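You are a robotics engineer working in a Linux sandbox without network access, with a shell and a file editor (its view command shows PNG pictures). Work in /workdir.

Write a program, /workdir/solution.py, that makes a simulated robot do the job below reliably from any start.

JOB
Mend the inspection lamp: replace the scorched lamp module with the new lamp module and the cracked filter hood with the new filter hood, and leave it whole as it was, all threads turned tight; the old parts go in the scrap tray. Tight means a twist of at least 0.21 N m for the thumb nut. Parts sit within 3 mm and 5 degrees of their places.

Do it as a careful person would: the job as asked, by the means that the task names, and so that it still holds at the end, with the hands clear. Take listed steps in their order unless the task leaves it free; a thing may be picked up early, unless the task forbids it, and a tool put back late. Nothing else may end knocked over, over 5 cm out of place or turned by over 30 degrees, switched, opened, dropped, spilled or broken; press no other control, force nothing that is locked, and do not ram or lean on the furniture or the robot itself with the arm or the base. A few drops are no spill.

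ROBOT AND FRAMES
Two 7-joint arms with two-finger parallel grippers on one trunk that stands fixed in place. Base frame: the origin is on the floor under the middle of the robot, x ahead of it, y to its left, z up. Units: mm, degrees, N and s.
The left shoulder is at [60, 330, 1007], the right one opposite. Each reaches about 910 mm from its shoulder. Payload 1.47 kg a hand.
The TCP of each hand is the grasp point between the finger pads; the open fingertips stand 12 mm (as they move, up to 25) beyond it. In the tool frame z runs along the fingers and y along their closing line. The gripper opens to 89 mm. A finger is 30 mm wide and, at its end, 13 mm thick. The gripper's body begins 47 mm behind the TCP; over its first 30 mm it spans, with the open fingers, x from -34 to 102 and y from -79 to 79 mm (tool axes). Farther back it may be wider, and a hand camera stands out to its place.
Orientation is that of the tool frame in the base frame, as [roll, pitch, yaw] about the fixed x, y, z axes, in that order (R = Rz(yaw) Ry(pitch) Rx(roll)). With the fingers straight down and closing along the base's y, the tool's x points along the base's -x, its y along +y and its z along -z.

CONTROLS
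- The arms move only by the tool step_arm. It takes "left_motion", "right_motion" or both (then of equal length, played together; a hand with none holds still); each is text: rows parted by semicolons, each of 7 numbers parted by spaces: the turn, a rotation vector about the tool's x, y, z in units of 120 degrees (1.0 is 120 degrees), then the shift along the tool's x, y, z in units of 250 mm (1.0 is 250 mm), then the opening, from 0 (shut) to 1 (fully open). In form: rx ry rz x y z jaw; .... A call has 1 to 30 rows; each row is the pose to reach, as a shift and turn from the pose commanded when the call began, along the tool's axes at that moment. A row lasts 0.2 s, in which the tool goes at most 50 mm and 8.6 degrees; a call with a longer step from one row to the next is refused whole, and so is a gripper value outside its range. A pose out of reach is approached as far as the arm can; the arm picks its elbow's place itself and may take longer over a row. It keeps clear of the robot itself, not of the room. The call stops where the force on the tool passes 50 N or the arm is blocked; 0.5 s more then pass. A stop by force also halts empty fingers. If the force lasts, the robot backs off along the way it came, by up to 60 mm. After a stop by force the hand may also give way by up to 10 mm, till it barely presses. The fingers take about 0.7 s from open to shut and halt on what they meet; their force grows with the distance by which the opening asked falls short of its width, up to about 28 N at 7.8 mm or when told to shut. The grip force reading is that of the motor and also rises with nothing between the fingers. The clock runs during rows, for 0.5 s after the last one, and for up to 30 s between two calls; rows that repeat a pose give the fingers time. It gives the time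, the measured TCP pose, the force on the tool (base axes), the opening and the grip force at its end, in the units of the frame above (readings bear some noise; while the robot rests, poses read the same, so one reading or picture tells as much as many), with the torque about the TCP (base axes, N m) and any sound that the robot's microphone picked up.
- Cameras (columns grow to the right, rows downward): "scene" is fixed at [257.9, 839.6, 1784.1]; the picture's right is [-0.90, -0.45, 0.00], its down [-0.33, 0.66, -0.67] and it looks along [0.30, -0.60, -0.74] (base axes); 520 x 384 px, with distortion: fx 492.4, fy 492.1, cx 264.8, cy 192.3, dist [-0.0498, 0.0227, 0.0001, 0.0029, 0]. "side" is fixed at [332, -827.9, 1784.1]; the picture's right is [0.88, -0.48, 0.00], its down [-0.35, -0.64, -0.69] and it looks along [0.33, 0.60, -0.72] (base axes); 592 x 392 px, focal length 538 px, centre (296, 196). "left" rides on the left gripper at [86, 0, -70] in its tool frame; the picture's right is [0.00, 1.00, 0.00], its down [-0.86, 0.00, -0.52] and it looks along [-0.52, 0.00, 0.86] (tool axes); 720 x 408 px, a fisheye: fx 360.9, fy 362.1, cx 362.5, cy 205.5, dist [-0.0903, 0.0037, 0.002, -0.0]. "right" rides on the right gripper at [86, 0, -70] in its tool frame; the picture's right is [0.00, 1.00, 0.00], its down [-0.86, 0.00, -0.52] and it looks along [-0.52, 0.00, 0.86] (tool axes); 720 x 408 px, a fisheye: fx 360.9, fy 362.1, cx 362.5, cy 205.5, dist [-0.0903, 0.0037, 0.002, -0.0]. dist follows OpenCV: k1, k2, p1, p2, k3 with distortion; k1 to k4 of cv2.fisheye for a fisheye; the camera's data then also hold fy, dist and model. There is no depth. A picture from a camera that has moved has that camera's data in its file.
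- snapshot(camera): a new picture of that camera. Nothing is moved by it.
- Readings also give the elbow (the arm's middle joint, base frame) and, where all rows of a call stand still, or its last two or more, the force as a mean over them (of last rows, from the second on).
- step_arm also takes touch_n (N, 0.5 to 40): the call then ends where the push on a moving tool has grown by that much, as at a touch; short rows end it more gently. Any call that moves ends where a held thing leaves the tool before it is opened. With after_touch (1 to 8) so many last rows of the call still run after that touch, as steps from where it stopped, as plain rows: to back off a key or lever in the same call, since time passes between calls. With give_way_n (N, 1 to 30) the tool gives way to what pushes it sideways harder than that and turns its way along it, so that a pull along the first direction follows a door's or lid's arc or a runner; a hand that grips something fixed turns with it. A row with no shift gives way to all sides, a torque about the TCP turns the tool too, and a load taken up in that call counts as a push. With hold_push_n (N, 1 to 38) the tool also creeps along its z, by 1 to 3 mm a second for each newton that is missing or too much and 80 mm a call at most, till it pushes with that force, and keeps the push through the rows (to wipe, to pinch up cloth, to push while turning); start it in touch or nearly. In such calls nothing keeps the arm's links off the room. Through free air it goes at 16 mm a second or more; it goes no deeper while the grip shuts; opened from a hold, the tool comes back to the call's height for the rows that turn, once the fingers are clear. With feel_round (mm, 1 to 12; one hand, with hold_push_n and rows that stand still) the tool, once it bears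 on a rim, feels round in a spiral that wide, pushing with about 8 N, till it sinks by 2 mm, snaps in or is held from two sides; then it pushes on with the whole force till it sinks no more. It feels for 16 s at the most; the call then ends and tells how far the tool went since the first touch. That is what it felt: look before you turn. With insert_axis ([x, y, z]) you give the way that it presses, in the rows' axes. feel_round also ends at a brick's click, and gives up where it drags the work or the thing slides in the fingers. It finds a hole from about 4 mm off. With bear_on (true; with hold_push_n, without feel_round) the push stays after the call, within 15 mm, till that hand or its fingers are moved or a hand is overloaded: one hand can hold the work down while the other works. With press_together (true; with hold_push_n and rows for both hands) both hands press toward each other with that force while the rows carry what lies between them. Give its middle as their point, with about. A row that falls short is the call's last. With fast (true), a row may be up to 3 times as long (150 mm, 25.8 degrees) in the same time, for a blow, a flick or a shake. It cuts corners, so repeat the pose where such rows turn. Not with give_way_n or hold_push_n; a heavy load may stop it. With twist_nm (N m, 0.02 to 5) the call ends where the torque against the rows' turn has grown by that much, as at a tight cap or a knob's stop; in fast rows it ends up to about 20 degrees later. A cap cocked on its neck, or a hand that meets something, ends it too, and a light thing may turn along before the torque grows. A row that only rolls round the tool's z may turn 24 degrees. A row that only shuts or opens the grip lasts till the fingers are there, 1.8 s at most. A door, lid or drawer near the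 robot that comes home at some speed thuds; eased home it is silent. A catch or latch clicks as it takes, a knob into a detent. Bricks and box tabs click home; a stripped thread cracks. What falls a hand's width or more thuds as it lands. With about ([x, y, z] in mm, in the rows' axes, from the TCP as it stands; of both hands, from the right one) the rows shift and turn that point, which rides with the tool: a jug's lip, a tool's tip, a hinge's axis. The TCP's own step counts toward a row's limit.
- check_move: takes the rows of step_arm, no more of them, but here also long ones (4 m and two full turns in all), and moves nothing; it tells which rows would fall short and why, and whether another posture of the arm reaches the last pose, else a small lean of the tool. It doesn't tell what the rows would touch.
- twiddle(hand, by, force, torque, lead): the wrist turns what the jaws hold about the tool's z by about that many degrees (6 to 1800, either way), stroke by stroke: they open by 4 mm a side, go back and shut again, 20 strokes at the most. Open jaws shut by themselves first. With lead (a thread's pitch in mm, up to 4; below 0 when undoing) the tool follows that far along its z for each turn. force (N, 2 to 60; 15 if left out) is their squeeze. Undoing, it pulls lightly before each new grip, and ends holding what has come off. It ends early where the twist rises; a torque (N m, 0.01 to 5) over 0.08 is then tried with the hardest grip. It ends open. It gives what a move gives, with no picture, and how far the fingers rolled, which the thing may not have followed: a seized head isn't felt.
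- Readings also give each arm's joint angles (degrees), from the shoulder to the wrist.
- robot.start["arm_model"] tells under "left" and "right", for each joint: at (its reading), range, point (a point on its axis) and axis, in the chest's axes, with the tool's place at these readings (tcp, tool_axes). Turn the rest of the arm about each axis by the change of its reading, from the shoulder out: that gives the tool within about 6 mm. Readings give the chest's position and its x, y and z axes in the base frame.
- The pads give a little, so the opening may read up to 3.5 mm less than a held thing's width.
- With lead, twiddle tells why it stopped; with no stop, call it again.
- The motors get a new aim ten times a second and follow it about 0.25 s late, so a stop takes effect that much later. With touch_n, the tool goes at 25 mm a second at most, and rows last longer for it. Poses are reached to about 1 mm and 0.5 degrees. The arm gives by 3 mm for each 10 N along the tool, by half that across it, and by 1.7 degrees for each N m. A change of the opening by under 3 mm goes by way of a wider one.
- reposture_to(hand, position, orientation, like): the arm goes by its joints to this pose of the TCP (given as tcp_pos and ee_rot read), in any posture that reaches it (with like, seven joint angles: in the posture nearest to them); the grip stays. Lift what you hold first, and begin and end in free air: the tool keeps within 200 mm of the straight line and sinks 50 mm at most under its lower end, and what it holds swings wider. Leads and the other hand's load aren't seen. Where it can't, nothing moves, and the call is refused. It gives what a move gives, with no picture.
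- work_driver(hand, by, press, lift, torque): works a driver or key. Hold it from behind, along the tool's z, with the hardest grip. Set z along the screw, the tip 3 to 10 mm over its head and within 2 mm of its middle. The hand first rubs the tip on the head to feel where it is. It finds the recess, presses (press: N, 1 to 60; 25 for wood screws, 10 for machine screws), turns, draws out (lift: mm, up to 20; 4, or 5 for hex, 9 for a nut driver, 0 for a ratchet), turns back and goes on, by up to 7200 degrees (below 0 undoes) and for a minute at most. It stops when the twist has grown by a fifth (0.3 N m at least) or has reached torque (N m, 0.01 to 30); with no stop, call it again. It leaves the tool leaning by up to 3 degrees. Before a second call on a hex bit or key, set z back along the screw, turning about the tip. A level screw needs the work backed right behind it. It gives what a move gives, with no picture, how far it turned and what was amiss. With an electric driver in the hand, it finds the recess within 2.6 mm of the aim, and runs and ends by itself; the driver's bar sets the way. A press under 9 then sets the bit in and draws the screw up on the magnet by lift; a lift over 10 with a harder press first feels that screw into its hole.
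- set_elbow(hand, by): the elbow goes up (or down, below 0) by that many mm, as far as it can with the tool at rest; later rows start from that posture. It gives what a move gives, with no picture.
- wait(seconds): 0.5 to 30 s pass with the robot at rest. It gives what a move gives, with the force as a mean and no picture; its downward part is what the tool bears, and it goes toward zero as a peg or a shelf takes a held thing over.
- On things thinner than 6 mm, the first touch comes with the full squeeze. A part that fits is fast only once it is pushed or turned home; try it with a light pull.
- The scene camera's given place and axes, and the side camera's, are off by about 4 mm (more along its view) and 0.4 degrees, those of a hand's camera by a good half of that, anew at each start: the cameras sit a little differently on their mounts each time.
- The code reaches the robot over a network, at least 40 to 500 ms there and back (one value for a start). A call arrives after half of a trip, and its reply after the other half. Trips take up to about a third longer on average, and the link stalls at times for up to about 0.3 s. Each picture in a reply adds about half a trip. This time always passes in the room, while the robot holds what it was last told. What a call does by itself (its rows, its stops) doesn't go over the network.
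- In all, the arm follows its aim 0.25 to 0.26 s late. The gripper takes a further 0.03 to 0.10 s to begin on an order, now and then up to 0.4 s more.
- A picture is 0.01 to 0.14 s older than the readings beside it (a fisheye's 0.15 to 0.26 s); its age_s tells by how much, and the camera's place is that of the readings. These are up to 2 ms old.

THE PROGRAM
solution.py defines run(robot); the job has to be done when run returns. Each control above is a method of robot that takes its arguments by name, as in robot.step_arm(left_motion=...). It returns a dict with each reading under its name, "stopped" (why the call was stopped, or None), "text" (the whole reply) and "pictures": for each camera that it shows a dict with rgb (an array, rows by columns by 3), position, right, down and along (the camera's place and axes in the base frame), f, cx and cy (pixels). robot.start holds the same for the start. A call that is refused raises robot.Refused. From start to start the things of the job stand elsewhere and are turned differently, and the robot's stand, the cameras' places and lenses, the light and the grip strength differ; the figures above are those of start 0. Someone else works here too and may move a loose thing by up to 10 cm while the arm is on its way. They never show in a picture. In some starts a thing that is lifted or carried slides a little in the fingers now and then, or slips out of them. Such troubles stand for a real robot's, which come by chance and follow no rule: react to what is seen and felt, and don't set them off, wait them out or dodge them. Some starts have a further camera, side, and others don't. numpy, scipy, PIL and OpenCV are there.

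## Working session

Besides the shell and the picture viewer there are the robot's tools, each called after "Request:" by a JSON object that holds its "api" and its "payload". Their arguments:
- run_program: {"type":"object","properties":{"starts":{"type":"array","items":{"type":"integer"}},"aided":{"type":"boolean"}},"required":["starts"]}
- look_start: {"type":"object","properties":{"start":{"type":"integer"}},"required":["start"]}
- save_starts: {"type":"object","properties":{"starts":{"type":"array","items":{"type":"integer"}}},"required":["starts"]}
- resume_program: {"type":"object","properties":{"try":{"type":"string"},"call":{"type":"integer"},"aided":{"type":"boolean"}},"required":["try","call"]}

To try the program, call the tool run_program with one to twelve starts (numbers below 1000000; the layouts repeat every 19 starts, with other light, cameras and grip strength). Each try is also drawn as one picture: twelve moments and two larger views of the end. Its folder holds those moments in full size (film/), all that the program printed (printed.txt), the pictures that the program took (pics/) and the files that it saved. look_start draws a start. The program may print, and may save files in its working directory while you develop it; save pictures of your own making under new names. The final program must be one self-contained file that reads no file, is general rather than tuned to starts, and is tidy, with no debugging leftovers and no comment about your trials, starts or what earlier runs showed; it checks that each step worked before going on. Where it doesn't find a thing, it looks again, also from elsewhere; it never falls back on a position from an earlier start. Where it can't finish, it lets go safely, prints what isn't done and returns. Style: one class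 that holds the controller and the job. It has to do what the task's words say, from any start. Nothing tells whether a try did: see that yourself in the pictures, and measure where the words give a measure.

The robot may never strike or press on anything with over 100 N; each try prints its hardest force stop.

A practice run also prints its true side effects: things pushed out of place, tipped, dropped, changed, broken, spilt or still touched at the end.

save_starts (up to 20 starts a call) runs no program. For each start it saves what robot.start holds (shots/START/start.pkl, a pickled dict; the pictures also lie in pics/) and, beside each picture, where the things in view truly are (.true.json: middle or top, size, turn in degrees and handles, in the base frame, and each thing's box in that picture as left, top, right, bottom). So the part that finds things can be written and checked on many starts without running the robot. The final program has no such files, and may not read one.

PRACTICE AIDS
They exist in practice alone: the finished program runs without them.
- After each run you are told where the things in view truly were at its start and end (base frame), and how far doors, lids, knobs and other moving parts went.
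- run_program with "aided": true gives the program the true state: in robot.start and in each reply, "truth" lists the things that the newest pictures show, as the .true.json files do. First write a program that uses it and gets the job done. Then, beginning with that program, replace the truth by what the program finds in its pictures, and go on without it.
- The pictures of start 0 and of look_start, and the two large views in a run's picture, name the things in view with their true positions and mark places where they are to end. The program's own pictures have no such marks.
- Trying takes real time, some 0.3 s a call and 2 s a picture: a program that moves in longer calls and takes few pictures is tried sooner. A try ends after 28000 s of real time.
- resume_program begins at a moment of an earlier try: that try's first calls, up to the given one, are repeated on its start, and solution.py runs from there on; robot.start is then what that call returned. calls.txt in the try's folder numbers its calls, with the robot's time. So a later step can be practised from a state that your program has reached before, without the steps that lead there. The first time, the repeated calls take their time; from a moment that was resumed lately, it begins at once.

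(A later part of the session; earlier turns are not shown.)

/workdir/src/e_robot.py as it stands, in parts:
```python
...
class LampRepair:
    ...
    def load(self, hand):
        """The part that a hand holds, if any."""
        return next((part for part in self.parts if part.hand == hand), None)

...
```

```bash
cd /workdir && sed -n 421,900p src/e_robot.py
```

```text
        turns = [upright((0, 0, 0), yaw) for yaw in range(0, 360, 15 if part.round else 180)]
        best = np.inf, None
        for rank, place in enumerate(places):
            for pose in (place @ turned for turned in turns):
                tool = pose @ hold
                stretch = self.stretch(hand, tool)
                if stretch > WORK_REACH or tilt(tool @ frame(rotation=FINGERS_DOWN)) > 45:
                    continue
                wrist = nearest_angle(SIDES[hand] * (heading(-tool[:, 0]) - self.yaw_at(hand, tool[:3, 3], 0)), 160)
                cost = 0.2 * rank + max(0, stretch - 600) / 10 + abs(wrist - 60) / 30 + 6 * (not 10 < wrist < 330)
                if cost < best[0]:
                    outside = apply(tool, points)
                    room = self.clearances(outside, obstacles)
                    cost += np.maximum(15 - room, 0).sum() if room.min() > 1.5 else np.inf
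                    cost += 0.1 * max(0, outside[:, 0].max() - self.bench_depth)
                    best = min(best, (cost, pose), key=lambda option: option[0])
        return best

    def plan(self, part, pose, places, grasps):
        """The hand, turned pose and hold that best take the part from the pose (to one of the places, if given)."""
        best_cost, best = np.inf, None
        for (lean, side_lean, *where), hand in product(grasps, SIDES):
            cost = 0.7 * abs(lean) + 1.5 * abs(side_lean)
            if cost < best_cost:
                hold = grasp(part, lean, side_lean, *where)
                to_take, turned = self.best_place(hand, part, hold, [pose])
                cost += to_take
            if cost < best_cost and places is not None:
                cost += self.best_place(hand, part, hold, places)[0]
            if cost < best_cost:
                best_cost, best = cost, (hand, turned, hold)
        return best

    def has_room(self, part, pose, margin):
        return self.clearances(apply(pose, body_points(part)), self.obstacles(part)).min() > margin

    @staticmethod
    def footprint(part, margin):
        """Points that cover the part's underside and a margin around it."""
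        length, width = np.divide(part.size[:2], 2) + margin
        points = box_points(np.arange(-length, length, 3), np.arange(-width, width, 3), [0])
        return points[norm(points, axis=1) < width] if part.round else points

    def table_places(self, part, near, onward=None, count=20):
        """Free places on the table, no farther from the robot than the lamp, the nearest first.

        A plain grasp can take the part from them, and to the `onward` places if there are any.
        """
        footprint = self.footprint(part, 30)
        plain = [g for g in part.grasps if g[1] == 0 and (g[0] == 0 or not part.round)]
        spots = self.lamp.pose[:3, 3] + box_points(np.arange(-260, 41, 20), np.arange(-440, 441, 20), [0])
        places = []
        for spot, yaw in product(sorted(spots, key=lambda spot: norm(spot[:2] - near[:2, 3])),
                                 [0] if part.round else (90, 45, 135, 0)):
            pose = upright(spot, yaw)
            if (self.bare[self.map_cells(apply(pose, footprint))].mean() > 0.995 and self.has_room(part, pose, 30)
                    and not self.over(self.tray, pose) and self.plan(part, pose, onward, plain)
                    and (not part.hand or self.best_place(part.hand, part, part.hold, [pose])[1] is not None)):
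                places.append(pose)
                if len(places) == count:
                    break
        return places

    def tray_places(self, part):
        """Places in the tray that leave room for the other old part."""
        spots = product((0, -30, 30, -60, 60, -90, 90), (-39, 39, 0)) if part.round else ((0, -16), (0, 16))
        places = [self.tray.pose @ frame([x, y, TRAY_FLOOR]) for x, y in spots]
        return [pose for pose in places if self.has_room(part, pose, 8)]

    # ------------------------------------------------------------ picking and placing

    def gripping(self, hand, width):
        return -6 < self.reading[f"{hand}_width"] - width < 2.5

    def take_hold(self, hand, part, hold):
        """Note that the shut fingers have the part, centred between them and turned as in `hold`."""
        in_hand = inv(hold)
        in_hand[[0, 2], 3] = (inv(self.tool(hand)) @ part.pose)[[0, 2], 3]
        part.hand, part.hold = hand, inv(in_hand)

    def let_go(self, part):
        """Open the fingers and go up; the part is taken to stay where the hand had it."""
        hand = part.hand
        part.pose, part.hand = self.held_pose(part), None
        self.grip(hand, span(part, part.hold) + 2 * GAP)
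        self.rise(hand)

    def sits_well(self, part):
        """See how the held part sits in the fingers; true if deep enough to be fitted."""
        view, expected = self.look(part.hand, masked=False), self.held_pose(part)
        play = np.add(part.play, (0, 0, 0, 30 * np.abs(part.hold[1:3, 1]).min(), 0, 0))    # askew, it may square up
        found = max((fit([view], part.edges, moved(expected, -slide * UP), play, reach=3)
                     for slide in (0, 3, 6, 9, 12)), key=lambda f: f.count)
        if found.share < part.least:
            return False
        part.hold = inv(found.pose) @ self.tool(part.hand)
        overlap = part.size[2] - apply(part.hold, hand_points(part.size[1]))[:, 2].min()
        return self.gripping(part.hand, span(part, part.hold)) and overlap > 5

    def close_on(self, hand, part, hold):
        """Come down over a part, following it by eye, and shut the fingers on it."""
        self.opening[hand] = span(part, hold) + 2 * GAP
        out = -(part.pose @ hold)[:3, 2] if part.edges is tipped_edges else UP
        self.travel(hand, moved(part.pose @ hold, 40 * out))
        for height in (30.0, 0.0, None):
            before = part.pose
            if not self.track([self.look(hand)], part) or apart(before, part.pose) > (8 if height else 3):
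                break
            if height is None:
                self.move(hand, part.pose @ hold, step=2)
                self.grip(hand, 0.0)
                if self.gripping(hand, span(part, hold)):
                    return True
                self.grip(hand, span(part, hold) + 2 * GAP)
            elif not self.move(hand, moved(part.pose @ hold, height * out), step=10 if height else 3, touch_n=5):
                break
        print(f"the {part.name} is not where it was")
        self.search(part)
        return False

    def lift(self, part):
        """Draw the gripped part up, unless it sticks."""
        hand = part.hand
        if not self.shift(hand, 24 * UP, step=2.5, touch_n=part.pull):
            print(f"the {part.name} does not come free")
            self.move(hand, part.pose @ part.hold, step=2, touch_n=5)
            self.let_go(part)
            return False
        part.seat = None
        self.rise(hand)
        self.sits_well(part)
        return True

    def pick(self, part, choice):
        """Pick a part up as planned."""
        if choice is None:
            print(f"no hand can take the {part.name} from where it seems to be")
            self.search(part)
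            return False
        hand, part.pose, hold = choice
        if not self.close_on(hand, part, hold):
            return False
        self.take_hold(hand, part, hold)
        return self.lift(part)

    def hand_over(self, hood):
        """Let the other hand take the held hood by its top, toward its other end."""
        giver, taker, side = hood.hand, OTHER[hood.hand], SIDES[hood.hand]
        hold = upright((hood.hold[0, 3] + 74, 0, 0), 180) @ grasp(hood, 0, 0, 5.0)
        spot = (self.lamp.pose[0, 3] - 40, 0, self.table + 230)
        poses = [frame(spot, turn(z=yaw) @ turn(x=roll)) for yaw, roll in product((0, 180), (-90, -45, 45, 90))]
        pose = max(poses, key=lambda p: (p @ hood.hold)[:3, 2] @ (0, -side, -1) + (p @ hold)[:3, 2] @ (0, side, -1))
        self.opening[taker] = FULL_OPENING
        self.shift(giver, 80 * UP, step=20)
        if not (self.move(giver, pose @ hood.hold, step=20)
                and self.move(taker, self.held_pose(hood) @ hold @ frame(-70 * UP))
                and self.move(taker, self.held_pose(hood) @ hold, step=5, touch_n=5)):
            raise RuntimeError(f"the hands cannot pass the {hood.name} over")
        self.grip(taker, 0.0)
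        self.check_load(giver)
        if not self.gripping(taker, hood.size[1]):
            raise RuntimeError(f"the {taker} hand does not get hold of the {hood.name}")
        hood.pose = self.held_pose(hood)
        self.take_hold(taker, hood, hold)
        self.grip(giver, FULL_OPENING)
        self.move(giver, self.aim[giver] @ frame(-90 * UP), step=15)

    def set_upright(self, hood):
        """Pick up a hood that lies tipped and lay it flat on the table."""
        near = hood.pose
        if self.pick(hood, self.plan(hood, hood.pose, None, TIPPED_GRASPS)):
            if hood.hold[2, 2] > -0.7:
                self.hand_over(hood)
            hood.edges = hood_edges
            self.lay_on_table(hood, self.table_places(hood, near))

    def fetch(self, part, places):
        """Pick a part up so that it can go to one of the places; if no grasp does that, move it nearer."""
        if part.edges is tipped_edges:
            self.set_upright(part)
            return False
        choice, stops = self.plan(part, part.pose, places, part.grasps), None
        if choice is None and places:
            stops = self.table_places(part, frame((part.pose + places[0])[:3, 3] / 2), places)
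            choice = self.plan(part, part.pose, stops, part.grasps)
        if self.pick(part, choice) and stops:
            self.lay_on_table(part, stops)
        return part.hand is not None

    def carry(self, part, places):
        """Carry the held part over the easiest of the places and give that place; None if that fails."""
        _, place = self.best_place(part.hand, part, part.hold, places)
        return place if place is not None and self.travel(part.hand, place @ part.hold) else None

    def lower(self, part, place, entry=0.0):
        """Lower the held part till it touches, and give how far over the place it is then.

        `entry` is the height at which it may first meet something.
        """
        hand = part.hand
        if self.move(hand, moved(place @ part.hold, (entry + 14) * UP), step=10, touch_n=6):
            self.sits_well(part)
            self.move(hand, moved(place @ part.hold, (entry + 4) * UP), step=4, touch_n=5)
            self.move(hand, moved(place @ part.hold, -4 * UP), step=1.2, touch_n=4)
        return self.held_pose(part)[2, 3] - place[2, 3]

    def release(self, part, place):
        """Let the part go and see that it has come to rest at the place."""
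        hand = part.hand
        self.let_go(part)
        part.pose = place
        if not (self.track([self.look(hand)], part, rise=0 if part.round else 2)
                and norm((part.pose - place)[:3, 3]) < 3):
            self.search(part)
        return apart(part.pose, place) < 3.5 and abs(part.pose[2, 3] - place[2, 3]) < 3

    def lay_on_table(self, part, places):
        """Lay the held part on one of these places, after a last look that it is bare."""
        while places:
            place = self.carry(part, places)
            if place is None:
                break
            self.sits_well(part)
            view = self.look(part.hand)
            pixels = project(view, apply(place, self.footprint(part, 22)))
            if (sample(view.clear, pixels) > sample(bare_table(view), pixels)).mean() < 0.02:
                if abs(self.lower(part, place)) < 4.5:
                    self.release(part, place)
                    return
            places = [other for other in places if apart(other, place) > 45]

    def measure(self, thing, part, places):
        """Measure the lamp or the tray with the hand that holds the part, looking past it from the side."""
        for _ in range(2):
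            _, place = self.best_place(part.hand, part, part.hold, places())
            if place is None:
                break
            rotation = (place @ part.hold)[:3, :3]
            point, aside = apply(thing.pose, thing.size[2] * UP), np.sign(rotation[0, 1]) * (thing.size[1] / 2 + 55)
            if self.track([self.look_at(part.hand, point, rotation, (ahead, aside, 135)) for ahead in (45, -5)], thing):
                return True
            print(f"the {thing.name} is not where it was")
            self.search(thing)
        return False

    def bring(self, part, places, deliver, done):
        """Fetch and deliver a part until that is done, whatever goes wrong on the way."""
        for _ in range(TRIES):
            try:
                if done():
                    return
                if part.hand or self.fetch(part, places()):
                    deliver()
                if part.hand:
                    self.lay_on_table(part, self.table_places(part, self.aim[part.hand]))
            except InterruptedError as slip:
                print(slip)
                self.search(part)
        if not done():
            raise RuntimeError(f"the {part.name} could not be brought to its place")

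    def set_aside(self, part):
        """Put a part on the table, near where it is."""
        near = moved(part.pose, (-60, 0, 0))
        self.bring(part, lambda: self.table_places(part, near),
                   lambda: self.lay_on_table(part, self.table_places(part, near)),
                   lambda: part.hand is None and part.pose[2, 3] < self.table + 6)

    def scrap(self, part):
        """Put a part in the tray."""
        def places():
            return self.tray_places(part)

        def deliver():
            place = self.carry(part, places()) if self.measure(self.tray, part, places) else None
            if place is not None:
                self.sits_well(part)
                if self.lower(part, place) < 6:
                    self.release(part, place)

        self.bring(part, places, deliver, lambda: part.hand is None and self.in_tray(part))

    def fit_part(self, part, seat, seat_it):
        """Bring a part to its seat in the lamp; `seat_it` sets it in there."""
        def places():
            return [self.lamp.pose @ frame(seat)]

        def deliver():
            place = self.carry(part, places()) if self.measure(self.lamp, part, places) else None
            if place is not None and self.sits_well(part) and seat_it(part, place):
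                part.seat = seat

        self.bring(part, places, deliver, lambda: part.seat is not None)

    # ------------------------------------------------------------ the module and the hood

    def find_scorched(self):
        """See which of the three modules in the open lamp is the scorched one."""
        hand = self.nearest_hand(self.lamp.pose)
        self.opening[hand] = FULL_OPENING
        seats = [np.array([x, 0, SOCKET_FLOOR]) for x in SOCKET_PLACES]
        for ahead in (20, 60, -10):
            view = self.look_at(hand, apply(self.lamp.pose, HOUSING_TOP * UP), tool_axes(0), (ahead, 0, 140))
            tops = [apply(self.lamp.pose, arc(seat + 21 * UP, 9)[:, :3]) for seat in seats]
            light = [np.median(sample(view.rgb, project(view, top))) for top in tops]
            dullest, *sound = np.argsort(light)
            if light[dullest] < 0.6 * light[sound[0]]:
                self.socket = self.old_module.seat = seats[dullest]
                self.parts += [make_part("sound module", MODULE, seat=seats[k]) for k in sound]
                self.put_down(self.lamp, self.lamp.pose)
                self.track([view], self.lamp)
                return
            self.search(self.lamp)
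        raise RuntimeError("no module looks scorched")

    def push_down(self, part, place, force):
        """Push the held part toward its place, feeling round if it stays on a rim; gives the height left."""
        hand = part.hand
        self.play(hand, [self.aim[hand]] * 3, hold_push_n=force)
        if self.held_pose(part)[2, 3] - place[2, 3] > 4:
            self.play(hand, [self.aim[hand]] * 5, hold_push_n=force, feel_round=3.5)
        return self.held_pose(part)[2, 3] - place[2, 3]

    def press_in(self, module, place):
        """Press the held module into its socket till it snaps in."""
        entry, self.heard = HOUSING_TOP - SOCKET_FLOOR, ""
        if self.lower(module, place, entry) < entry + 4:
            for force in (15, 20):
                if "snap" not in self.heard:
                    self.push_down(module, place, force)
        return "snap" in self.heard and self.release(module, place)

    def set_over_studs(self, hood, place):
        """Ease the held hood down over both studs."""
        entry = STUD_TOP - NUT_SEAT + 4
        for miss in NEAR_MISSES:
            if self.lower(hood, place @ frame(miss), entry) < entry - 4:
                return self.release(hood, place)
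            self.shift(hood.hand, 8 * UP, step=3)
        return False

    # ------------------------------------------------------------ the thumb nuts

    def nut_grip(self, hand, underside, wrist):
        """The tool's pose for gripping a nut on a stud at that wrist angle."""
        return upright(underside, self.yaw_at(hand, underside, wrist)) @ grasp(self.nuts[0], *NUT["grasps"][0])

    def straddle(self, hand, nut, wrist):
        """Measure a nut on its stud from two sides and bring the open fingers down around it."""
        self.opening[hand] = nut.size[1] + 2 * GAP
        for _ in range(3):
            top = apply(nut.pose, nut.size[2] * UP)
            views = [self.look_at(hand, top, tool_axes(self.yaw_at(hand, top, angle)), (0, 0, 60))
                     for angle in (wrist + 180 * np.sign(165 - wrist), wrist)]
            if (self.track(views, self.lamp) and self.track(views, nut)
                    and self.move(hand, self.nut_grip(hand, nut.pose[:3, 3], wrist), step=4, touch_n=5)):
                return
            self.search(self.lamp)
        raise RuntimeError("the fingers do not get around a thumb nut")

    def grip_nut(self, hand, nut, wrist):
        """Swing the open fingers about a nut to that wrist angle and shut them."""
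        axis = nut.pose[:3, 3]
        now = self.yaw_at(hand, axis, 180 + self.reading[f"{hand}_joint angles"][6])
        swing = self.yaw_at(hand, axis, wrist) - nearest_angle(yaw_and_lean(self.aim[hand])[0], now)
        if abs(swing) > 5:
            self.roll(hand, axis, swing, 22.5)
        self.move(hand, self.nut_grip(hand, axis, wrist), step=2)
        self.grip(hand, 0.0)
        if not self.gripping(hand, nut.size[1]):
            self.grip(hand, FULL_OPENING / 2)
            self.straddle(hand, nut, wrist)
            self.grip(hand, 0.0)

    def turn_nut(self, hand, nut, angle, step, **options):
        """Turn the gripped nut, following its thread; false if the twist stopped it."""
        before = self.tool(hand)
        through = self.roll(hand, nut.pose[:3, 3], angle, step, PITCH, **options)
        turned = nearest_angle(heading(self.tool(hand)[:, 0]) - heading(before[:, 0]), angle / 2)
        height = np.clip(nut.seat[2] + turned / 360 * PITCH, NUT_SEAT, NUT_SEAT + THREAD_LENGTH)
        nut.pose, nut.seat[2] = moved(nut.pose, (height - nut.seat[2]) * UP), height
        return through

    def take_nut_off(self, nut):
        """Turn a nut off its stud, stroke by stroke, and set it aside."""
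        hand = self.nearest_hand(nut.pose)
        first, last = STROKE[::SIDES[hand]]
        self.straddle(hand, nut, first)
        for _ in range(STROKES):
            self.grip_nut(hand, nut, first)
            self.turn_nut(hand, nut, abs(last - first), 22.5)
            if nut.seat[2] == NUT_SEAT + THREAD_LENGTH:
                below = nut.pose[:3, 3] - self.tool(hand)[:3, 3]
                if self.shift(hand, 10 * UP, step=0.8, touch_n=5):
                    nut.pose = upright(self.tool(hand)[:3, 3] + below, self.yaw_at(hand, nut.pose[:3, 3], last))
                    self.take_hold(hand, nut, grasp(nut, *NUT["grasps"][0]))
                    nut.seat = None
                    return self.set_aside(nut)
                self.move(hand, self.nut_grip(hand, nut.pose[:3, 3], last), step=2)
            self.grip(hand, nut.size[1] + 2 * GAP)
        raise RuntimeError("a thumb nut does not come off")

    def start_on_stud(self, nut, place):
        """Set the held nut over its stud, down to where the thread begins, and open the fingers."""
        hand, entry = nut.hand, STUD_TOP - NUT_SEAT - THREAD_LENGTH
        self.move(hand, moved(place @ nut.hold, 32 * UP), step=10, touch_n=6)
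        foot = moved(place, (self.table - place[2, 3]) * UP)
        stud = fit([self.look(hand)], stud_edges, foot, (1, 1, 0, 0, 0, 0), reach=2.5)
        if stud.share > 0.4:
            place = moved(place, (stud.pose - foot)[:3, 3])
        for miss in NEAR_MISSES:
            height = self.lower(nut, place @ frame(miss), entry)
            if 3 < height < entry + 3:
                height = self.push_down(nut, place, 8)
            if height < 3:
                nut.pose, nut.hand = upright([*self.held_pose(nut)[:2, 3], place[2, 3]]), None
                self.grip(hand, nut.size[1] + 2 * GAP)
                return True
            self.shift(hand, 8 * UP, step=3)
        return False

    def screw_down(self, nut):
        """Run the nut that sits on its stud down and tighten it; true if it is then tight on the hood."""
        hand = min(SIDES, key=lambda hand: apart(self.aim[hand], nut.pose))
        first, last = STROKE[::-SIDES[hand]]
        twists, tight = [TIGHT + extra for extra in (0.07, 0.07, 0.05, 0.03, 0.015)], False
        for _ in range(STROKES):
            self.grip_nut(hand, nut, first)
            if not self.turn_nut(hand, nut, -abs(last - first), 12, twist_nm=0.12):
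                self.grip(hand, nut.size[1] + 2 * GAP)
                self.grip_nut(hand, nut, (first + last) / 2)
                tight = not self.turn_nut(hand, nut, -40, 2, twist_nm=twists.pop(0))
            self.grip(hand, nut.size[1] + 2 * GAP)
            if tight or not twists:
                break
        self.shift(hand, 30 * UP, step=10)
        top = self.feel_height(hand, apply(nut.pose, nut.size[2] * UP))
        self.rise(hand)
        if top is not None:
            nut.seat[2] = np.clip(top - nut.size[2] - self.table, NUT_SEAT, NUT_SEAT + THREAD_LENGTH)
        self.put_down(self.lamp, self.lamp.pose)
        return tight and top is not None and nut.seat[2] < NUT_SEAT + 1.5

    def put_nut_on(self, nut, along):
        """Put a nut on the stud at that place along the lamp and tighten it; start afresh if it jams."""
        for attempt in range(3):
            if attempt:
                print("a thumb nut is not tight on the hood")
                self.take_nut_off(nut)
            self.fit_part(nut, np.array([along, 0, NUT_SEAT + THREAD_LENGTH]), self.start_on_stud)
            if self.screw_down(nut):
                return
        raise RuntimeError("a thumb nut does not get tight on the hood")

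    # ------------------------------------------------------------ the job

    def get_bearings(self):
        self.find_lamp()
        self.park("right")
        views = []
        for hand in ("right", "left"):
            for _ in range(3):
                survey = self.calibrate(hand)
                if survey:
                    views += survey
                    break
                self.search(self.lamp)
            else:
                raise RuntimeError(f"the {hand} hand does not find the lamp where its camera shows it")
        self.map_table(views)
        for part in (self.tray, self.new_hood, self.new_module):
            if not self.identify(views, part):
                self.search(part)

    def inspect(self):
        """Look once more at the lamp and at the old parts, which must still lie in the tray."""
        for things in ([self.lamp], [self.tray, self.old_hood, self.old_module]):
            x, y = things[0].pose[:2, 3]
            views = self.survey(self.nearest_hand(things[0].pose), [(x, y - 40), (x, y + 40)])
            for thing in things:
```

```bash
cd /workdir && sed -n 895,950p src/e_robot.py; cat dev.py; cat drops.py; cat summ.py; cat rv.py; cat tip2.py; cat ed.py
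```

```text
    def inspect(self):
        """Look once more at the lamp and at the old parts, which must still lie in the tray."""
        for things in ([self.lamp], [self.tray, self.old_hood, self.old_module]):
            x, y = things[0].pose[:2, 3]
            views = self.survey(self.nearest_hand(things[0].pose), [(x, y - 40), (x, y + 40)])
            for thing in things:
                if not self.track(views, thing):
                    self.search(thing)
        self.scrap(self.old_hood)
        self.scrap(self.old_module)

    def steps(self):
        return [("look the work over", self.get_bearings),
                *[("take a thumb nut off", partial(self.take_nut_off, nut)) for nut in self.nuts[::-1]],
                ("put the cracked hood in the tray", partial(self.scrap, self.old_hood)),
                ("find the scorched module", self.find_scorched),
                ("put the scorched module in the tray", partial(self.scrap, self.old_module)),
                ("fit the new module", lambda: self.fit_part(self.new_module, self.socket, self.press_in)),
                ("fit the new hood", partial(self.fit_part, self.new_hood, HOOD_SEAT * UP, self.set_over_studs)),
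                *[("put a thumb nut on and tighten it", partial(self.put_nut_on, nut, along))
                  for nut, along in zip(self.nuts[::-1], STUD_PLACES[::-1])],
                ("check the finished work", self.inspect)]

    def clear_hand(self, hand):
        """Set down what a hand still holds, or open it, and take it out of the way."""
        part = self.load(hand)
        if part:
            self.lay_on_table(part, self.table_places(part, self.aim[hand]))
        if part and part.hand:
            self.shift(hand, (self.table - self.held_pose(part)[2, 3] - 4) * UP, step=4, touch_n=4)
            self.let_go(part)
        if self.opening[hand] == 0:
            self.grip(hand, self.reading[f"{hand}_width"] + 2 * GAP)
        self.park(hand)

    def run(self):
        steps = self.steps()
        try:
            while steps:
                steps[0][1]()
                steps.pop(0)
            print("the lamp is mended")
        except Exception as trouble:
            print(f"cannot go on: {trouble}")
            print("not done: " + "; ".join(name for name, _ in steps))
        for hand in sorted(SIDES, key=lambda hand: self.aim[hand][2, 3]):
            try:
                self.clear_hand(hand)
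            except Exception as trouble:
                print(f"the {hand} hand is not clear: {trouble}")


def run(robot):
    LampRepair(robot).run()
import sys,pickle,functools,traceback,time
sys.path.insert(0,'/workdir')
import numpy as np, main
from main import *
np.set_printoptions(suppress=True,precision=1,linewidth=200)
NAMES={'lamp':'lamp housing','cracked hood':'cracked filter hood','new hood':'filter hood','new module':'lamp module','scorched module':'scorched lamp module','sound module':'lamp module'}
class Proxy:
    def __init__(s,r,out): s.r=r; s.start=r.start; s.Refused=r.Refused; s.truth=r.start.get('truth') or []; s.out=out; s.n=0; s.t=0
    def snapshot(s,camera):
        o=s.r.snapshot(camera=camera); s.n+=1; s.truth=o.get('truth') or []; s.pic=o['pictures'][camera]; return o
    def wait(s,seconds):
        o=s.r.wait(seconds=seconds); s.n+=1; s.t=o['time']; return o
    def reposture_to(s,**k):
        o=s.r.reposture_to(**k); s.n+=1; s.t=o['time']; s.out('   . %d reposture %s %s'%(s.n,k['hand'],o[k['hand']+'_joint angles'])); return o
    def step_arm(s,**k):
        o=s.r.step_arm(**k); s.n+=1; s.t=o['time']; h='left' if 'left_motion' in k else 'right'
        ex=[l[:130] for l in o['text'].split('\n') if l.startswith(('heard',h+' hand')) and 'as was asked' not in l]
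        opt={a:b for a,b in k.items() if 'motion' not in a}
        s.out('   . %d %s n=%d %s z=%.1f w=%.1f F=%s Mz=%.2f %s %s'%(s.n,h[0],k[h+'_motion'].count(';')+1,opt or '',o[h+'_tcp_pos'][2],o[h+'_width'],np.array(o[h+'_wrist_force']),o[h+'_moment'][2],(o['stopped'] or '')[:70 if 'twist_nm' not in k and 'feel_round' not in k else 400],ex or '')+' q=%s'%np.round(o[h+'_joint angles']).astype(int))
        return o
class Dev(LampRepair):
    def __init__(s,robot):
        s.f=open('trace.txt','w'); s.log=[]; s.depth=0; s.stack=[]
        super().__init__(Proxy(robot,s.out))
    def out(s,t): s.f.write('%6.1f %s\n'%(s.robot.t,t)); s.f.flush()
    def err(s,part,pose=None):
        pose=part.pose if pose is None else pose
        if pose is None: return ''
        h={'lamp':85}.get(part.name,part.size[2]); c=apply(pose,[0,0,h/2])
        T=[t for t in s.robot.truth if t['name']==NAMES.get(part.name,part.name)]
        if not T: return 'at %s'%c
        t=min(T,key=lambda t:norm(c-t['centre'])); return 'at %s err %s tilt %s%s'%(c,c-t['centre'],'%s/%.0f'%(t.get('tilt'),tilt(pose)),'' if part.round or part is s.tray else ' dyaw %.1f'%nearest_angle(heading(pose[:,0])-t['yaw'],0,180))
    def look(s,hand,masked=True):
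        v=super().look(hand,masked)
        s.log.append(dict(n=s.robot.n,tag='/'.join(s.stack),hand=hand,pic={k:x for k,x in s.robot.pic.items() if k!='rgb'},tool=s.tool(hand),width=s.reading[hand+'_width'],truth=s.robot.truth,mount=s.mount[hand],lamp=s.lamp.pose,parts=[(p.name,p.pose,p.hand,p.hold,p.seat) for p in s.parts]))
        return v
def wrap(name):
    f=getattr(LampRepair,name)
    @functools.wraps(f)
    def g(s,*a,**k):
        parts=[x for x in a if isinstance(x,SimpleNamespace) and hasattr(x,'name')]; p=parts[0] if parts else None
        big=name not in('track','sits_well','identify','plan','feel_height','identify_tipped')
        if big: s.out('>'+name+' '+(p.name if p else ' '.join(x for x in a if isinstance(x,str))))
        s.stack.append(name); t0=time.process_time()
        try: r=f(s,*a,**k)
        except Exception as e:
            if not getattr(e,'seen',0): e.seen=1; s.out('EXC %r'%e+('' if isinstance(e,(InterruptedError,RuntimeError)) else traceback.format_exc()))
            raise
        finally: s.stack.pop()
        if name=='plan':
            if 'table_places' not in s.stack: s.out(' plan %s %.1fs'%(r and (r[0],round(heading(r[1][:,0])),r[2][:3,3],np.degrees(np.arcsin(r[2][[0,1],2])).round()),time.process_time()-t0))
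            return r
        if name=='calibrate': p=s.lamp
        txt='' if p is None else p.name+' '+s.err(p,s.tool(p.hand)@inv(p.hold) if p.hand else None)+(' hold %s'%inv(p.hold)[:3,3] if p.hand else '')
        s.out('<%s %s %s %s'%(name,r if isinstance(r,(bool,float,np.bool_,type(None))) else '',txt,LAST[0] if not big else ''))
        return r
    setattr(Dev,name,g)
LAST=['']; _fit=main.fit
def fit2(*a,**k):
    f=_fit(*a,**k); LAST[0]=(LAST[0][-36:] if LAST[0] else '')+' [%.2f %d]'%(f.share,f.count); return f
main.fit=fit2
for n in WRAP if 'WRAP' in dir() else 'calibrate track identify search plan table_places sits_well close_on lift fetch lower release lay_on_table measure find_scorched take_nut_off straddle press_in push_down set_over_studs start_on_stud screw_down feel_height set_upright inspect identify_tipped hand_over'.split():
    if hasattr(LampRepair,n): wrap(n)
def run(robot):
    s=Dev(robot)
    try: s.run()
    except Exception: print(traceback.format_exc()[-900:]); s.out(traceback.format_exc())
    finally: pickle.dump(s.log,open('log.pkl','wb')); print('time',s.robot.t)
import sys; sys.path.insert(0,'/workdir')
from dev import *
def run(robot):
    s=Dev(robot); rng=np.random.default_rng(int(abs(robot.start['pictures']['scene']['rgb'].sum())))
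    try:
        st=s.steps()
        for name,f in st[:5]: f()
        hood=s.new_hood
        for k in range(6):
            state={}
            def places():
                r=np.random.default_rng(seed)
                return [upright(apply(s.lamp.pose,[r.uniform(-130,130),r.uniform(-60,60),110]),r.uniform(0,180) if r.random()<.5 else 90+r.uniform(-15,15))]
            seed=rng.integers(1e9)
            def deliver():
                if s.carry(hood,places()) is None: return
                h=hood.hand; hood.pose=s.held_pose(hood); hood.hand=None; s.grip(h,70); state['n']=s.robot.n; state['t']=s.robot.t
                s.out('DROP'); s.look(h); t=[t for t in s.robot.truth if t['name']=='filter hood']
                print('drop',k,t and (np.array(t[0]['centre'])-s.lamp.pose[:3,3]).round(),t and (t[0]['yaw'],t[0]['tilt']),end=' ')
                raise InterruptedError('')
            s.bring(hood,places,deliver,lambda: state and hood.hand is None and hood.edges is hood_edges)
            print('   ok %.0f s'%(s.robot.t-state['t']))
    except Exception as e:
        print('FAILED',repr(e)); s.out(traceback.format_exc())
    finally: pickle.dump(s.log,open('log.pkl','wb'))
import sys,re,glob
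# condensed view of a run's traces
run=sys.argv[1]; pat=re.compile(sys.argv[2] if len(sys.argv)>2 else 'False|<lower|<search|Traceback|Error')
for d in sorted(glob.glob(f'runs/{run}*')):
    print('==',d)
    for l in open(d+'/trace.txt'):
        if pat.search(l): print(re.sub(r'(\.\d\d)\d+',r'\1',l.rstrip())[:int(sys.argv[3]) if len(sys.argv)>3 else 130])
# offline helpers: views of a dev run
import pickle,glob,json,cv2,numpy as np
from main import *
from mont import mont,save
np.set_printoptions(suppress=True,precision=1,linewidth=200)
def entries(run):
    L=pickle.load(open(f'/workdir/runs/{run}/log.pkl','rb'))
    fs=sorted(glob.glob(f'/workdir/runs/{run}/pics/*.png'),key=lambda f:int(f.split('/')[-1].split('_')[0]))[-len(L):]
    for l,f in zip(L,fs): l['file']=f
    return L
def view_of(l,masked=True):
    v=make_view({**l['pic'],'rgb':cv2.imread(l['file'])[...,::-1]}); v.camera=v.camera@l['mount']
    if masked: hide_hand(v,l['tool'],l['width'])
    return v
def tr(l,name):
    for t in l['truth']:
        if t['name']==name: return t
def draw(v,model,pose,z=3,pad=15):
    edges=model(apply(inv(pose),v.camera[:3,3])); rows=np.vstack([r for _,r in edges]); px=project(v,apply(pose,rows[:,:3]))
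    H,W=v.clear.shape; ok=(px[:,0]>0)&(px[:,0]<W)&(px[:,1]>0)&(px[:,1]<H)
    if not ok.any(): return np.zeros((10,10,3),np.uint8)
    x0,y0=np.maximum(px[ok].min(0)-pad,0).astype(int); x1,y1=(px[ok].max(0)+pad).astype(int)
    im=np.clip(np.sqrt(np.maximum(v.rgb,0))*200,0,255).astype(np.uint8); im[v.clear==0]=im[v.clear==0]//2+[0,40,40]
    im=cv2.resize(im[y0:y1,x0:x1],None,fx=z,fy=z,interpolation=cv2.INTER_CUBIC)
    for p in px[ok]: cv2.circle(im,tuple(np.round(((p-[x0,y0]+.5)*z-.5)).astype(int)),1,(0,255,0),-1)
    return im
from rv import *
import time,sys
class R:
    def __init__(s): s.start=pickle.load(open('/workdir/shots/3/start.pkl','rb'))
def state(l):
    s=LampRepair(R()); s.lamp.pose=l['lamp']
    for p,(n,pose,hand,hold,seat) in zip(s.parts,l['parts']): p.pose,p.hand,p.hold,p.seat=pose,hand,hold,seat
    return s
if __name__=='__main__':
  ims=[]
  for r in sys.argv[1:]:
    L=entries(r); k=0
    while k<len(L):
        if not L[k]['tag'].endswith('search'): k+=1; continue
        j=k
        while j<len(L) and L[j]['tag']==L[k]['tag']: j+=1
        G=L[k:j]; k=j; t=[tr(l,'filter hood') for l in G if tr(l,'filter hood')]
        if not t or t[0]['tilt']<4: continue
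        t=t[0]; G=[l for l in G if tr(l,"filter hood") is None or tr(l,"filter hood")["centre"]==t["centre"]]; V=[view_of(l) for l in G]; ims.append(np.dstack([(V[0].channels['grey']>0)*255]*3).astype(np.uint8))
        for n in (4,7,10,13,22):
            if n>len(V) and n>4: break
            s=state(G[0]); t0=time.process_time(); ok=s.identify_tipped(V[:n],s.new_hood); p=s.new_hood.pose
            if ok:
                f=fit(V[:n],tipped_edges,p,(1,1,1,1,1,1),2)
                print(r,n,'err',apply(p,11*UP)-t['centre'],'tilt',t['tilt'],round(tilt(p)),'share %.2f'%f.share,'%.1fs'%(time.process_time()-t0)); break
        if not ok: print(r,n,'NOT FOUND',t['centre'],t['tilt'])
  save('v/t.png',mont(ims[:12],3,0.6))
def sub(f,a,b,n=1):
    s=open(f).read(); assert s.count(a)==n,(f,a,s.count(a))
    open(f,'w').write(s.replace(a,b))
def between(f,a,b,new):
    s=open(f).read(); i=s.index(a); j=s.index(b,i); open(f,'w').write(s[:i]+new+s[j:])
A,B,C,D,E=['/workdir/src/%s.py'%n for n in 'a_geometry b_pictures c_edges d_parts e_robot'.split()]
```

```bash
cd /workdir && ls runs | tail -40; cat runs/028_start7/printed.txt | head -40; grep -n "plan\|table_places\|no hand" runs/028_start7/trace.txt | head -30
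```

```text
023_start2
023_start3
023_start4
023_start5
023_start6
023_start8
023_start9
024_start0
024_start1
024_start10
024_start11
024_start14
024_start15
024_start16
024_start17
024_start18
024_start5
024_start7
024_start8
025_start15
026_start10
026_start14
026_start16
026_start2
026_start3
026_start8
027_start10
027_start14
027_start16
027_start2
027_start3
027_start8
028_start0
028_start10
028_start14
028_start16
028_start2
028_start5
028_start7
028_start8
no hand can take the new hood from where it seems to be
no hand can take the new hood from where it seems to be
no hand can take the new hood from where it seems to be
no hand can take the new hood from where it seems to be
no hand can take the new hood from where it seems to be
no hand can take the new hood from where it seems to be
no hand can take the new hood from where it seems to be
no hand can take the new hood from where it seems to be
no hand can take the new hood from where it seems to be
no hand can take the new hood from where it seems to be
no hand can take the new hood from where it seems to be
no hand can take the new hood from where it seems to be
FAILED RuntimeError('the new hood could not be brought to its place')
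95: 228.4 >table_places thumb nut
96: 228.4 <table_places  thumb nut at [679.4  14.4 836.4] err [-0.6  1.4 17.4] tilt 0/0 hold [-0.2  0.  28.2] 
170: 380.9 >table_places thumb nut
171: 380.9 <table_places  thumb nut at [ 680.1 -182.3  834.5] err [ 0.1 -0.3 15.5] tilt 0/0 hold [-0.1  0.  29.2] 
190: 404.8  plan ('right', -90, array([ 0. ,  0. , 25.8]), array([0., 0.])) 0.0s
230: 463.9  plan None 0.0s
231: 463.9 >table_places new hood
232: 463.9 <table_places  new hood at [785.4  83.7 750.3] err [ 1.4 -0.3 -0.7] tilt 0/0 dyaw -0.3 
233: 463.9  plan None 0.0s
243: 480.0  plan None 0.0s
244: 480.0 >table_places new hood
245: 480.0 <table_places  new hood at [783.2  83.8 750.3] err [-0.8 -0.2 -0.7] tilt 0/0 dyaw 0.0 
246: 480.0  plan None 0.0s
255: 489.4  plan None 0.0s
256: 489.4 >table_places new hood
257: 489.4 <table_places  new hood at [783.3  83.7 750.3] err [-0.7 -0.3 -0.7] tilt 0/0 dyaw 0.1 
258: 489.4  plan None 0.0s
267: 498.1  plan None 0.0s
268: 498.1 >table_places new hood
269: 498.1 <table_places  new hood at [783.3  83.9 750.3] err [-0.7 -0.1 -0.7] tilt 0/0 dyaw -0.1 
270: 498.1  plan None 0.0s
279: 506.9  plan None 0.0s
280: 506.9 >table_places new hood
281: 506.9 <table_places  new hood at [783.2  83.6 750.3] err [-0.8 -0.4 -0.7] tilt 0/0 dyaw 0.0 
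282: 506.9  plan None 0.0s
291: 515.8  plan None 0.0s
292: 515.8 >table_places new hood
293: 515.8 <table_places  new hood at [783.4  83.7 750.3] err [-0.6 -0.3 -0.7] tilt 0/0 dyaw -0.0 
294: 515.8  plan None 0.0s
303: 524.8  plan None 0.0s
```

```bash
cd /workdir && cp -r src src_028 && grep -n "plan\|table_places\|lay_on" runs/024_start7/trace.txt | cut -c1-200; grep -n "plan\|table_places\|lay_on" runs/024_start0/trace.txt | cut -c1-200; diff src_024/e_robot.py src/e_robot.py | grep -n "plan\|table_places" ; sed -n '/def best_place/,/def tray_places/p' src_024/e_robot.py; sed -n '/^def grasp/,/^def body_points/p' src_024/d_parts.py;  sed -n '/def fetch/,/def carry/p' src_024/e_robot.py
```

```text
94: 228.5 >table_places thumb nut
95: 228.5 <table_places  thumb nut at [679.4  13.6 829.6] err [-0.6  0.6 10.6] tilt 0 hold [-0.9  0.  27.9] 
96: 228.5 >lay_on_table thumb nut
112: 259.7 <lay_on_table None thumb nut at [579.8  15.6 748.6] err [-0.2  0.6 -0.4] tilt 0 
169: 380.4 >table_places thumb nut
170: 380.4 <table_places  thumb nut at [ 680.5 -182.2  829.6] err [ 0.5 -0.2 10.6] tilt 0 hold [ 0.3  0.  29.2] 
171: 380.4 >lay_on_table thumb nut
186: 404.1 <lay_on_table None thumb nut at [ 560.1 -185.   748.6] err [ 0.1  0.  -0.4] tilt 0 
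189: 404.1  plan ('right', -90, (0, 0, 3.0)) 0.0s
229: 464.1  plan ('right', -60, (0, 0, 10.5)) 0.0s
265: 519.0  plan None 0.1s
266: 519.0 >table_places new module
267: 519.0 <table_places  new module at [601.9 137.5 750.6] err [ 2.9  2.5 -0.4] tilt 0 
268: 519.0  plan ('left', 45, (0, 0, 10.5)) 0.0s
285: 550.9 >lay_on_table new module
299: 574.1 <lay_on_table None new module at [560.1 -44.4 750.6] err [-0.9  0.6 -0.4] tilt 0 
302: 574.1  plan ('right', -60, (0, 0, 10.5)) 0.0s
344: 635.0  plan ('left', 91, (20, 8, 3.0)) 0.0s
384: 699.3  plan ('left', 15, (0, 0, 3.0)) 0.0s
482: 888.6  plan ('right', -45, (0, 0, 3.0)) 0.0s
95: 216.4 >table_places thumb nut
96: 216.4 <table_places  thumb nut at [679.9 113.  829.3] err [-0.1 -0.  10.3] tilt 0 hold [-1.4  0.  26.5] 
97: 216.4 >lay_on_table thumb nut
113: 245.3 <lay_on_table None thumb nut at [579.3 115.5 748.3] err [-0.7 -0.5 -0.7] tilt 0 
170: 364.6 >table_places thumb nut
171: 364.6 <table_places  thumb nut at [680.3 -82.2 829.3] err [ 0.3  0.8 10.3] tilt 0 hold [ 0.1  0.  28.6] 
172: 364.6 >lay_on_table thumb nut
187: 386.6 <lay_on_table None thumb nut at [580.2 -83.8 748.3] err [ 0.2  0.2 -0.7] tilt 0 
190: 386.6  plan ('right', -90, (0, 0, 3.0)) 0.0s
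231: 449.3  plan ('right', -60, (0, 0, 10.5)) 0.1s
268: 505.9  plan None 0.0s
269: 505.9 >table_places new module
270: 505.9 <table_places  new module at [757.5 115.5 750.3] err [-0.5 -0.5 -0.7] tilt 0 
271: 505.9  plan ('left', 180, (15, 0, 2.5)) 0.0s
288: 538.2 >lay_on_table new module
302: 562.1 <lay_on_table None new module at [658.6 194.7 750.3] err [-0.4 -0.3 -0.7] tilt 0 
305: 562.1  plan ('left', -120, (0, 0, 10.5)) 0.0s
346: 620.1  plan ('left', 143, (0, 0, 3.0)) 0.0s
385: 673.9  plan ('left', 15, (0, 0, 3.0)) 0.0s
401: 695.0  plan ('left', 30, (0, 0, 3.0)) 0.0s
496: 870.6  plan ('right', -15, (0, 0, 3.0)) 0.0s
156:<     def table_places(self, part, near, fits=lambda pose: True, count=20):
159:>     def table_places(self, part, near, onward=None, count=20):
169:>                     and not self.over(self.tray, pose) and self.plan(part, pose, onward, plain)
225:<         choice, stops = self.plan(part, part.pose, places, part.grasps), None
228:<             stops = self.table_places(part, frame((part.pose + places[0])[:3, 3] / 2),
229:<                                       lambda pose: self.plan(part, pose, places, plain))
230:<             choice = self.plan(part, part.pose, stops, part.grasps)
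233:>         """Pick a part up as planned."""
272:>         if self.pick(hood, self.plan(hood, hood.pose, None, TIPPED_GRASPS)):
276:>             self.lay_on_table(hood, self.table_places(hood, near))
283:>         choice, stops = self.plan(part, part.pose, places, part.grasps), None
285:>             stops = self.table_places(part, frame((part.pose + places[0])[:3, 3] / 2), places)
286:>             choice = self.plan(part, part.pose, stops, part.grasps)
    def best_place(self, hand, part, hold, places):
        """Of these poses of the part and their like-looking turns, the easiest for the hand, with its cost."""
        obstacles, points = self.obstacles(part), hand_points(part.size[1])
        turns = [upright((0, 0, 0), yaw) for yaw in range(0, 360, 15 if part.round else 180)]
        best = np.inf, None
        for rank, place in enumerate(places):
            for pose in (place @ turned for turned in turns):
                tool = pose @ hold
                stretch = self.stretch(hand, tool)
                if stretch > WORK_REACH:
                    continue
                wrist = nearest_angle(SIDES[hand] * (heading(-tool[:, 0]) - self.yaw_at(hand, tool[:3, 3], 0)), 160)
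                cost = 0.2 * rank + max(0, stretch - 600) / 10 + abs(wrist - 60) / 30 + 6 * (not 10 < wrist < 330)
                if cost < best[0]:
                    outside = apply(tool, points)
                    room = self.clearances(outside, obstacles)
                    cost += np.maximum(15 - room, 0).sum() if room.min() > 1.5 else np.inf
                    cost += 0.1 * max(0, outside[:, 0].max() - self.bench_depth)
                    best = min(best, (cost, pose), key=lambda option: option[0])
        return best

    def plan(self, part, pose, places, grasps):
        """The hand, the turned pose and the grasp that best take the part from the pose to one of the places."""
        best_cost, best = np.inf, None
        for (lean, side_lean, tip_height), hand in product(grasps, SIDES):
            cost = 0.7 * abs(lean) + 1.5 * abs(side_lean)
            if cost < best_cost:
                to_take, turned = self.best_place(hand, part, grasp(part, lean, side_lean, tip_height), [pose])
                cost += to_take
            if cost < best_cost:
                cost += self.best_place(hand, part, grasp(part, lean, 0, tip_height), places)[0]
            if cost < best_cost:
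                best_cost, best = cost, (hand, turned, (lean, side_lean, tip_height))
        return best

    def has_room(self, part, pose, margin):
        return self.clearances(apply(pose, body_points(part)), self.obstacles(part)).min() > margin

    @staticmethod
    def footprint(part, margin):
        """Points that cover the part's underside and a margin around it."""
        length, width = np.divide(part.size[:2], 2) + margin
        points = box_points(np.arange(-length, length, 3), np.arange(-width, width, 3), [0])
        return points[norm(points, axis=1) < width] if part.round else points

    def table_places(self, part, near, fits=lambda pose: True, count=20):
        """Free places on the table, no farther from the robot than the lamp, the nearest first."""
        footprint = self.footprint(part, 30)
        spots = self.lamp.pose[:3, 3] + box_points(np.arange(-260, 41, 20), np.arange(-440, 441, 20), [0])
        places = []
        for spot, yaw in product(sorted(spots, key=lambda spot: norm(spot[:2] - near[:2, 3])),
                                 [0] if part.round else (90, 45, 135, 0)):
            pose = upright(spot, yaw)
            if (self.bare[self.map_cells(apply(pose, footprint))].mean() > 0.995 and self.has_room(part, pose, 30)
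                    and not self.over(self.tray, pose) and fits(pose)):
                places.append(pose)
                if len(places) == count:
                    break
        return places

    def tray_places(self, part):
def grasp(part, lean, side_lean, tip_height):
    """The tool's pose in the part's frame, closing across the part's middle."""
    width = part.size[1]
    rotation = FINGERS_DOWN @ turn(side_lean, lean)
    tips = box_points((-15, 15), (-width / 2 - 4, width / 2 + 4), [6]) @ rotation.T
    return frame((tip_height - tips[:, 2].min()) * UP, rotation) @ frame([0, 0, 6 - fingertip(width)])


def hand_points(width):
    """Points on the outside of the hand (tool frame), from gripping that width to letting it go."""
    half, end = width / 2, fingertip(width)
    fingers = [box_points((-15, -5, 5, 15), side * np.array([half + 2, half + GAP + thickness]), [end - back])
               for side in (-1, 1) for back, thickness in ((0, 13), (15, 14), (30, 20), (45, 26))]
    palm = box_points(np.linspace(-34, 34, 6), np.linspace(-79, 79, 13), [-47])
    camera = box_points(np.linspace(46, 102, 5), np.linspace(-45, 45, 8), [-47])
    return np.vstack(fingers + [palm, camera])


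def body_points(part):
    def fetch(self, part, places):
        """Pick a part up so that it can go to one of the places; if no grasp does that, move it nearer."""
        choice, stops = self.plan(part, part.pose, places, part.grasps), None
        if choice is None and places:
            plain = [g for g in part.grasps if g[1] == 0 and (g[0] == 0 or not part.round)]
            stops = self.table_places(part, frame((part.pose + places[0])[:3, 3] / 2),
                                      lambda pose: self.plan(part, pose, places, plain))
            choice = self.plan(part, part.pose, stops, part.grasps)
        if choice is None:
            print(f"no hand can take the {part.name} from where it seems to be")
            self.search(part)
            return False
        hand, part.pose, (lean, side_lean, tip_height) = choice
        if not self.close_on(hand, part, grasp(part, lean, side_lean, tip_height)):
            return False
        self.take_hold(hand, part, grasp(part, lean, 0, tip_height))
        if self.lift(part) and stops:
            self.lay_on_table(part, stops)
        return part.hand is not None

    def carry(self, part, places):
```

```bash
cd /workdir && ls shots shots/7 shots/7/pics; python3 - <<'E'
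import json,glob
for s in range(19):
    fs=glob.glob(f'/workdir/shots/{s}/pics/*.true.json')
    T={}
    for f in fs:
        d=json.load(open(f)); d=d if isinstance(d,list) else d.get('things',d)
        for t in d: T.setdefault(t['name'],[]).append(t) if all(t['centre']!=u['centre'] for u in T.get(t['name'],[])) else None
    print(s,{k:[(tuple(round(x) for x in t['centre'][:2]),round(t.get('yaw',0))) for t in v] for k,v in T.items() if k not in('thumb nut','cracked filter hood','scorched lamp module')})
E
```

```text
shots:
0
1
10
11
12
13
14
15
16
17
18
2
3
4
5
6
7
8
9

shots/7:
pics
start.pkl

shots/7/pics:
000_left.json
000_left.png
000_left.true.json
000_right.json
000_right.png
000_right.true.json
000_scene.json
000_scene.png
000_scene.true.json
000_side.json
000_side.png
000_side.true.jsonTraceback (most recent call last):
  File "<stdin>", line 7, in <module>
  File "<stdin>", line 7, in <genexpr>
KeyError: 'centre'
```

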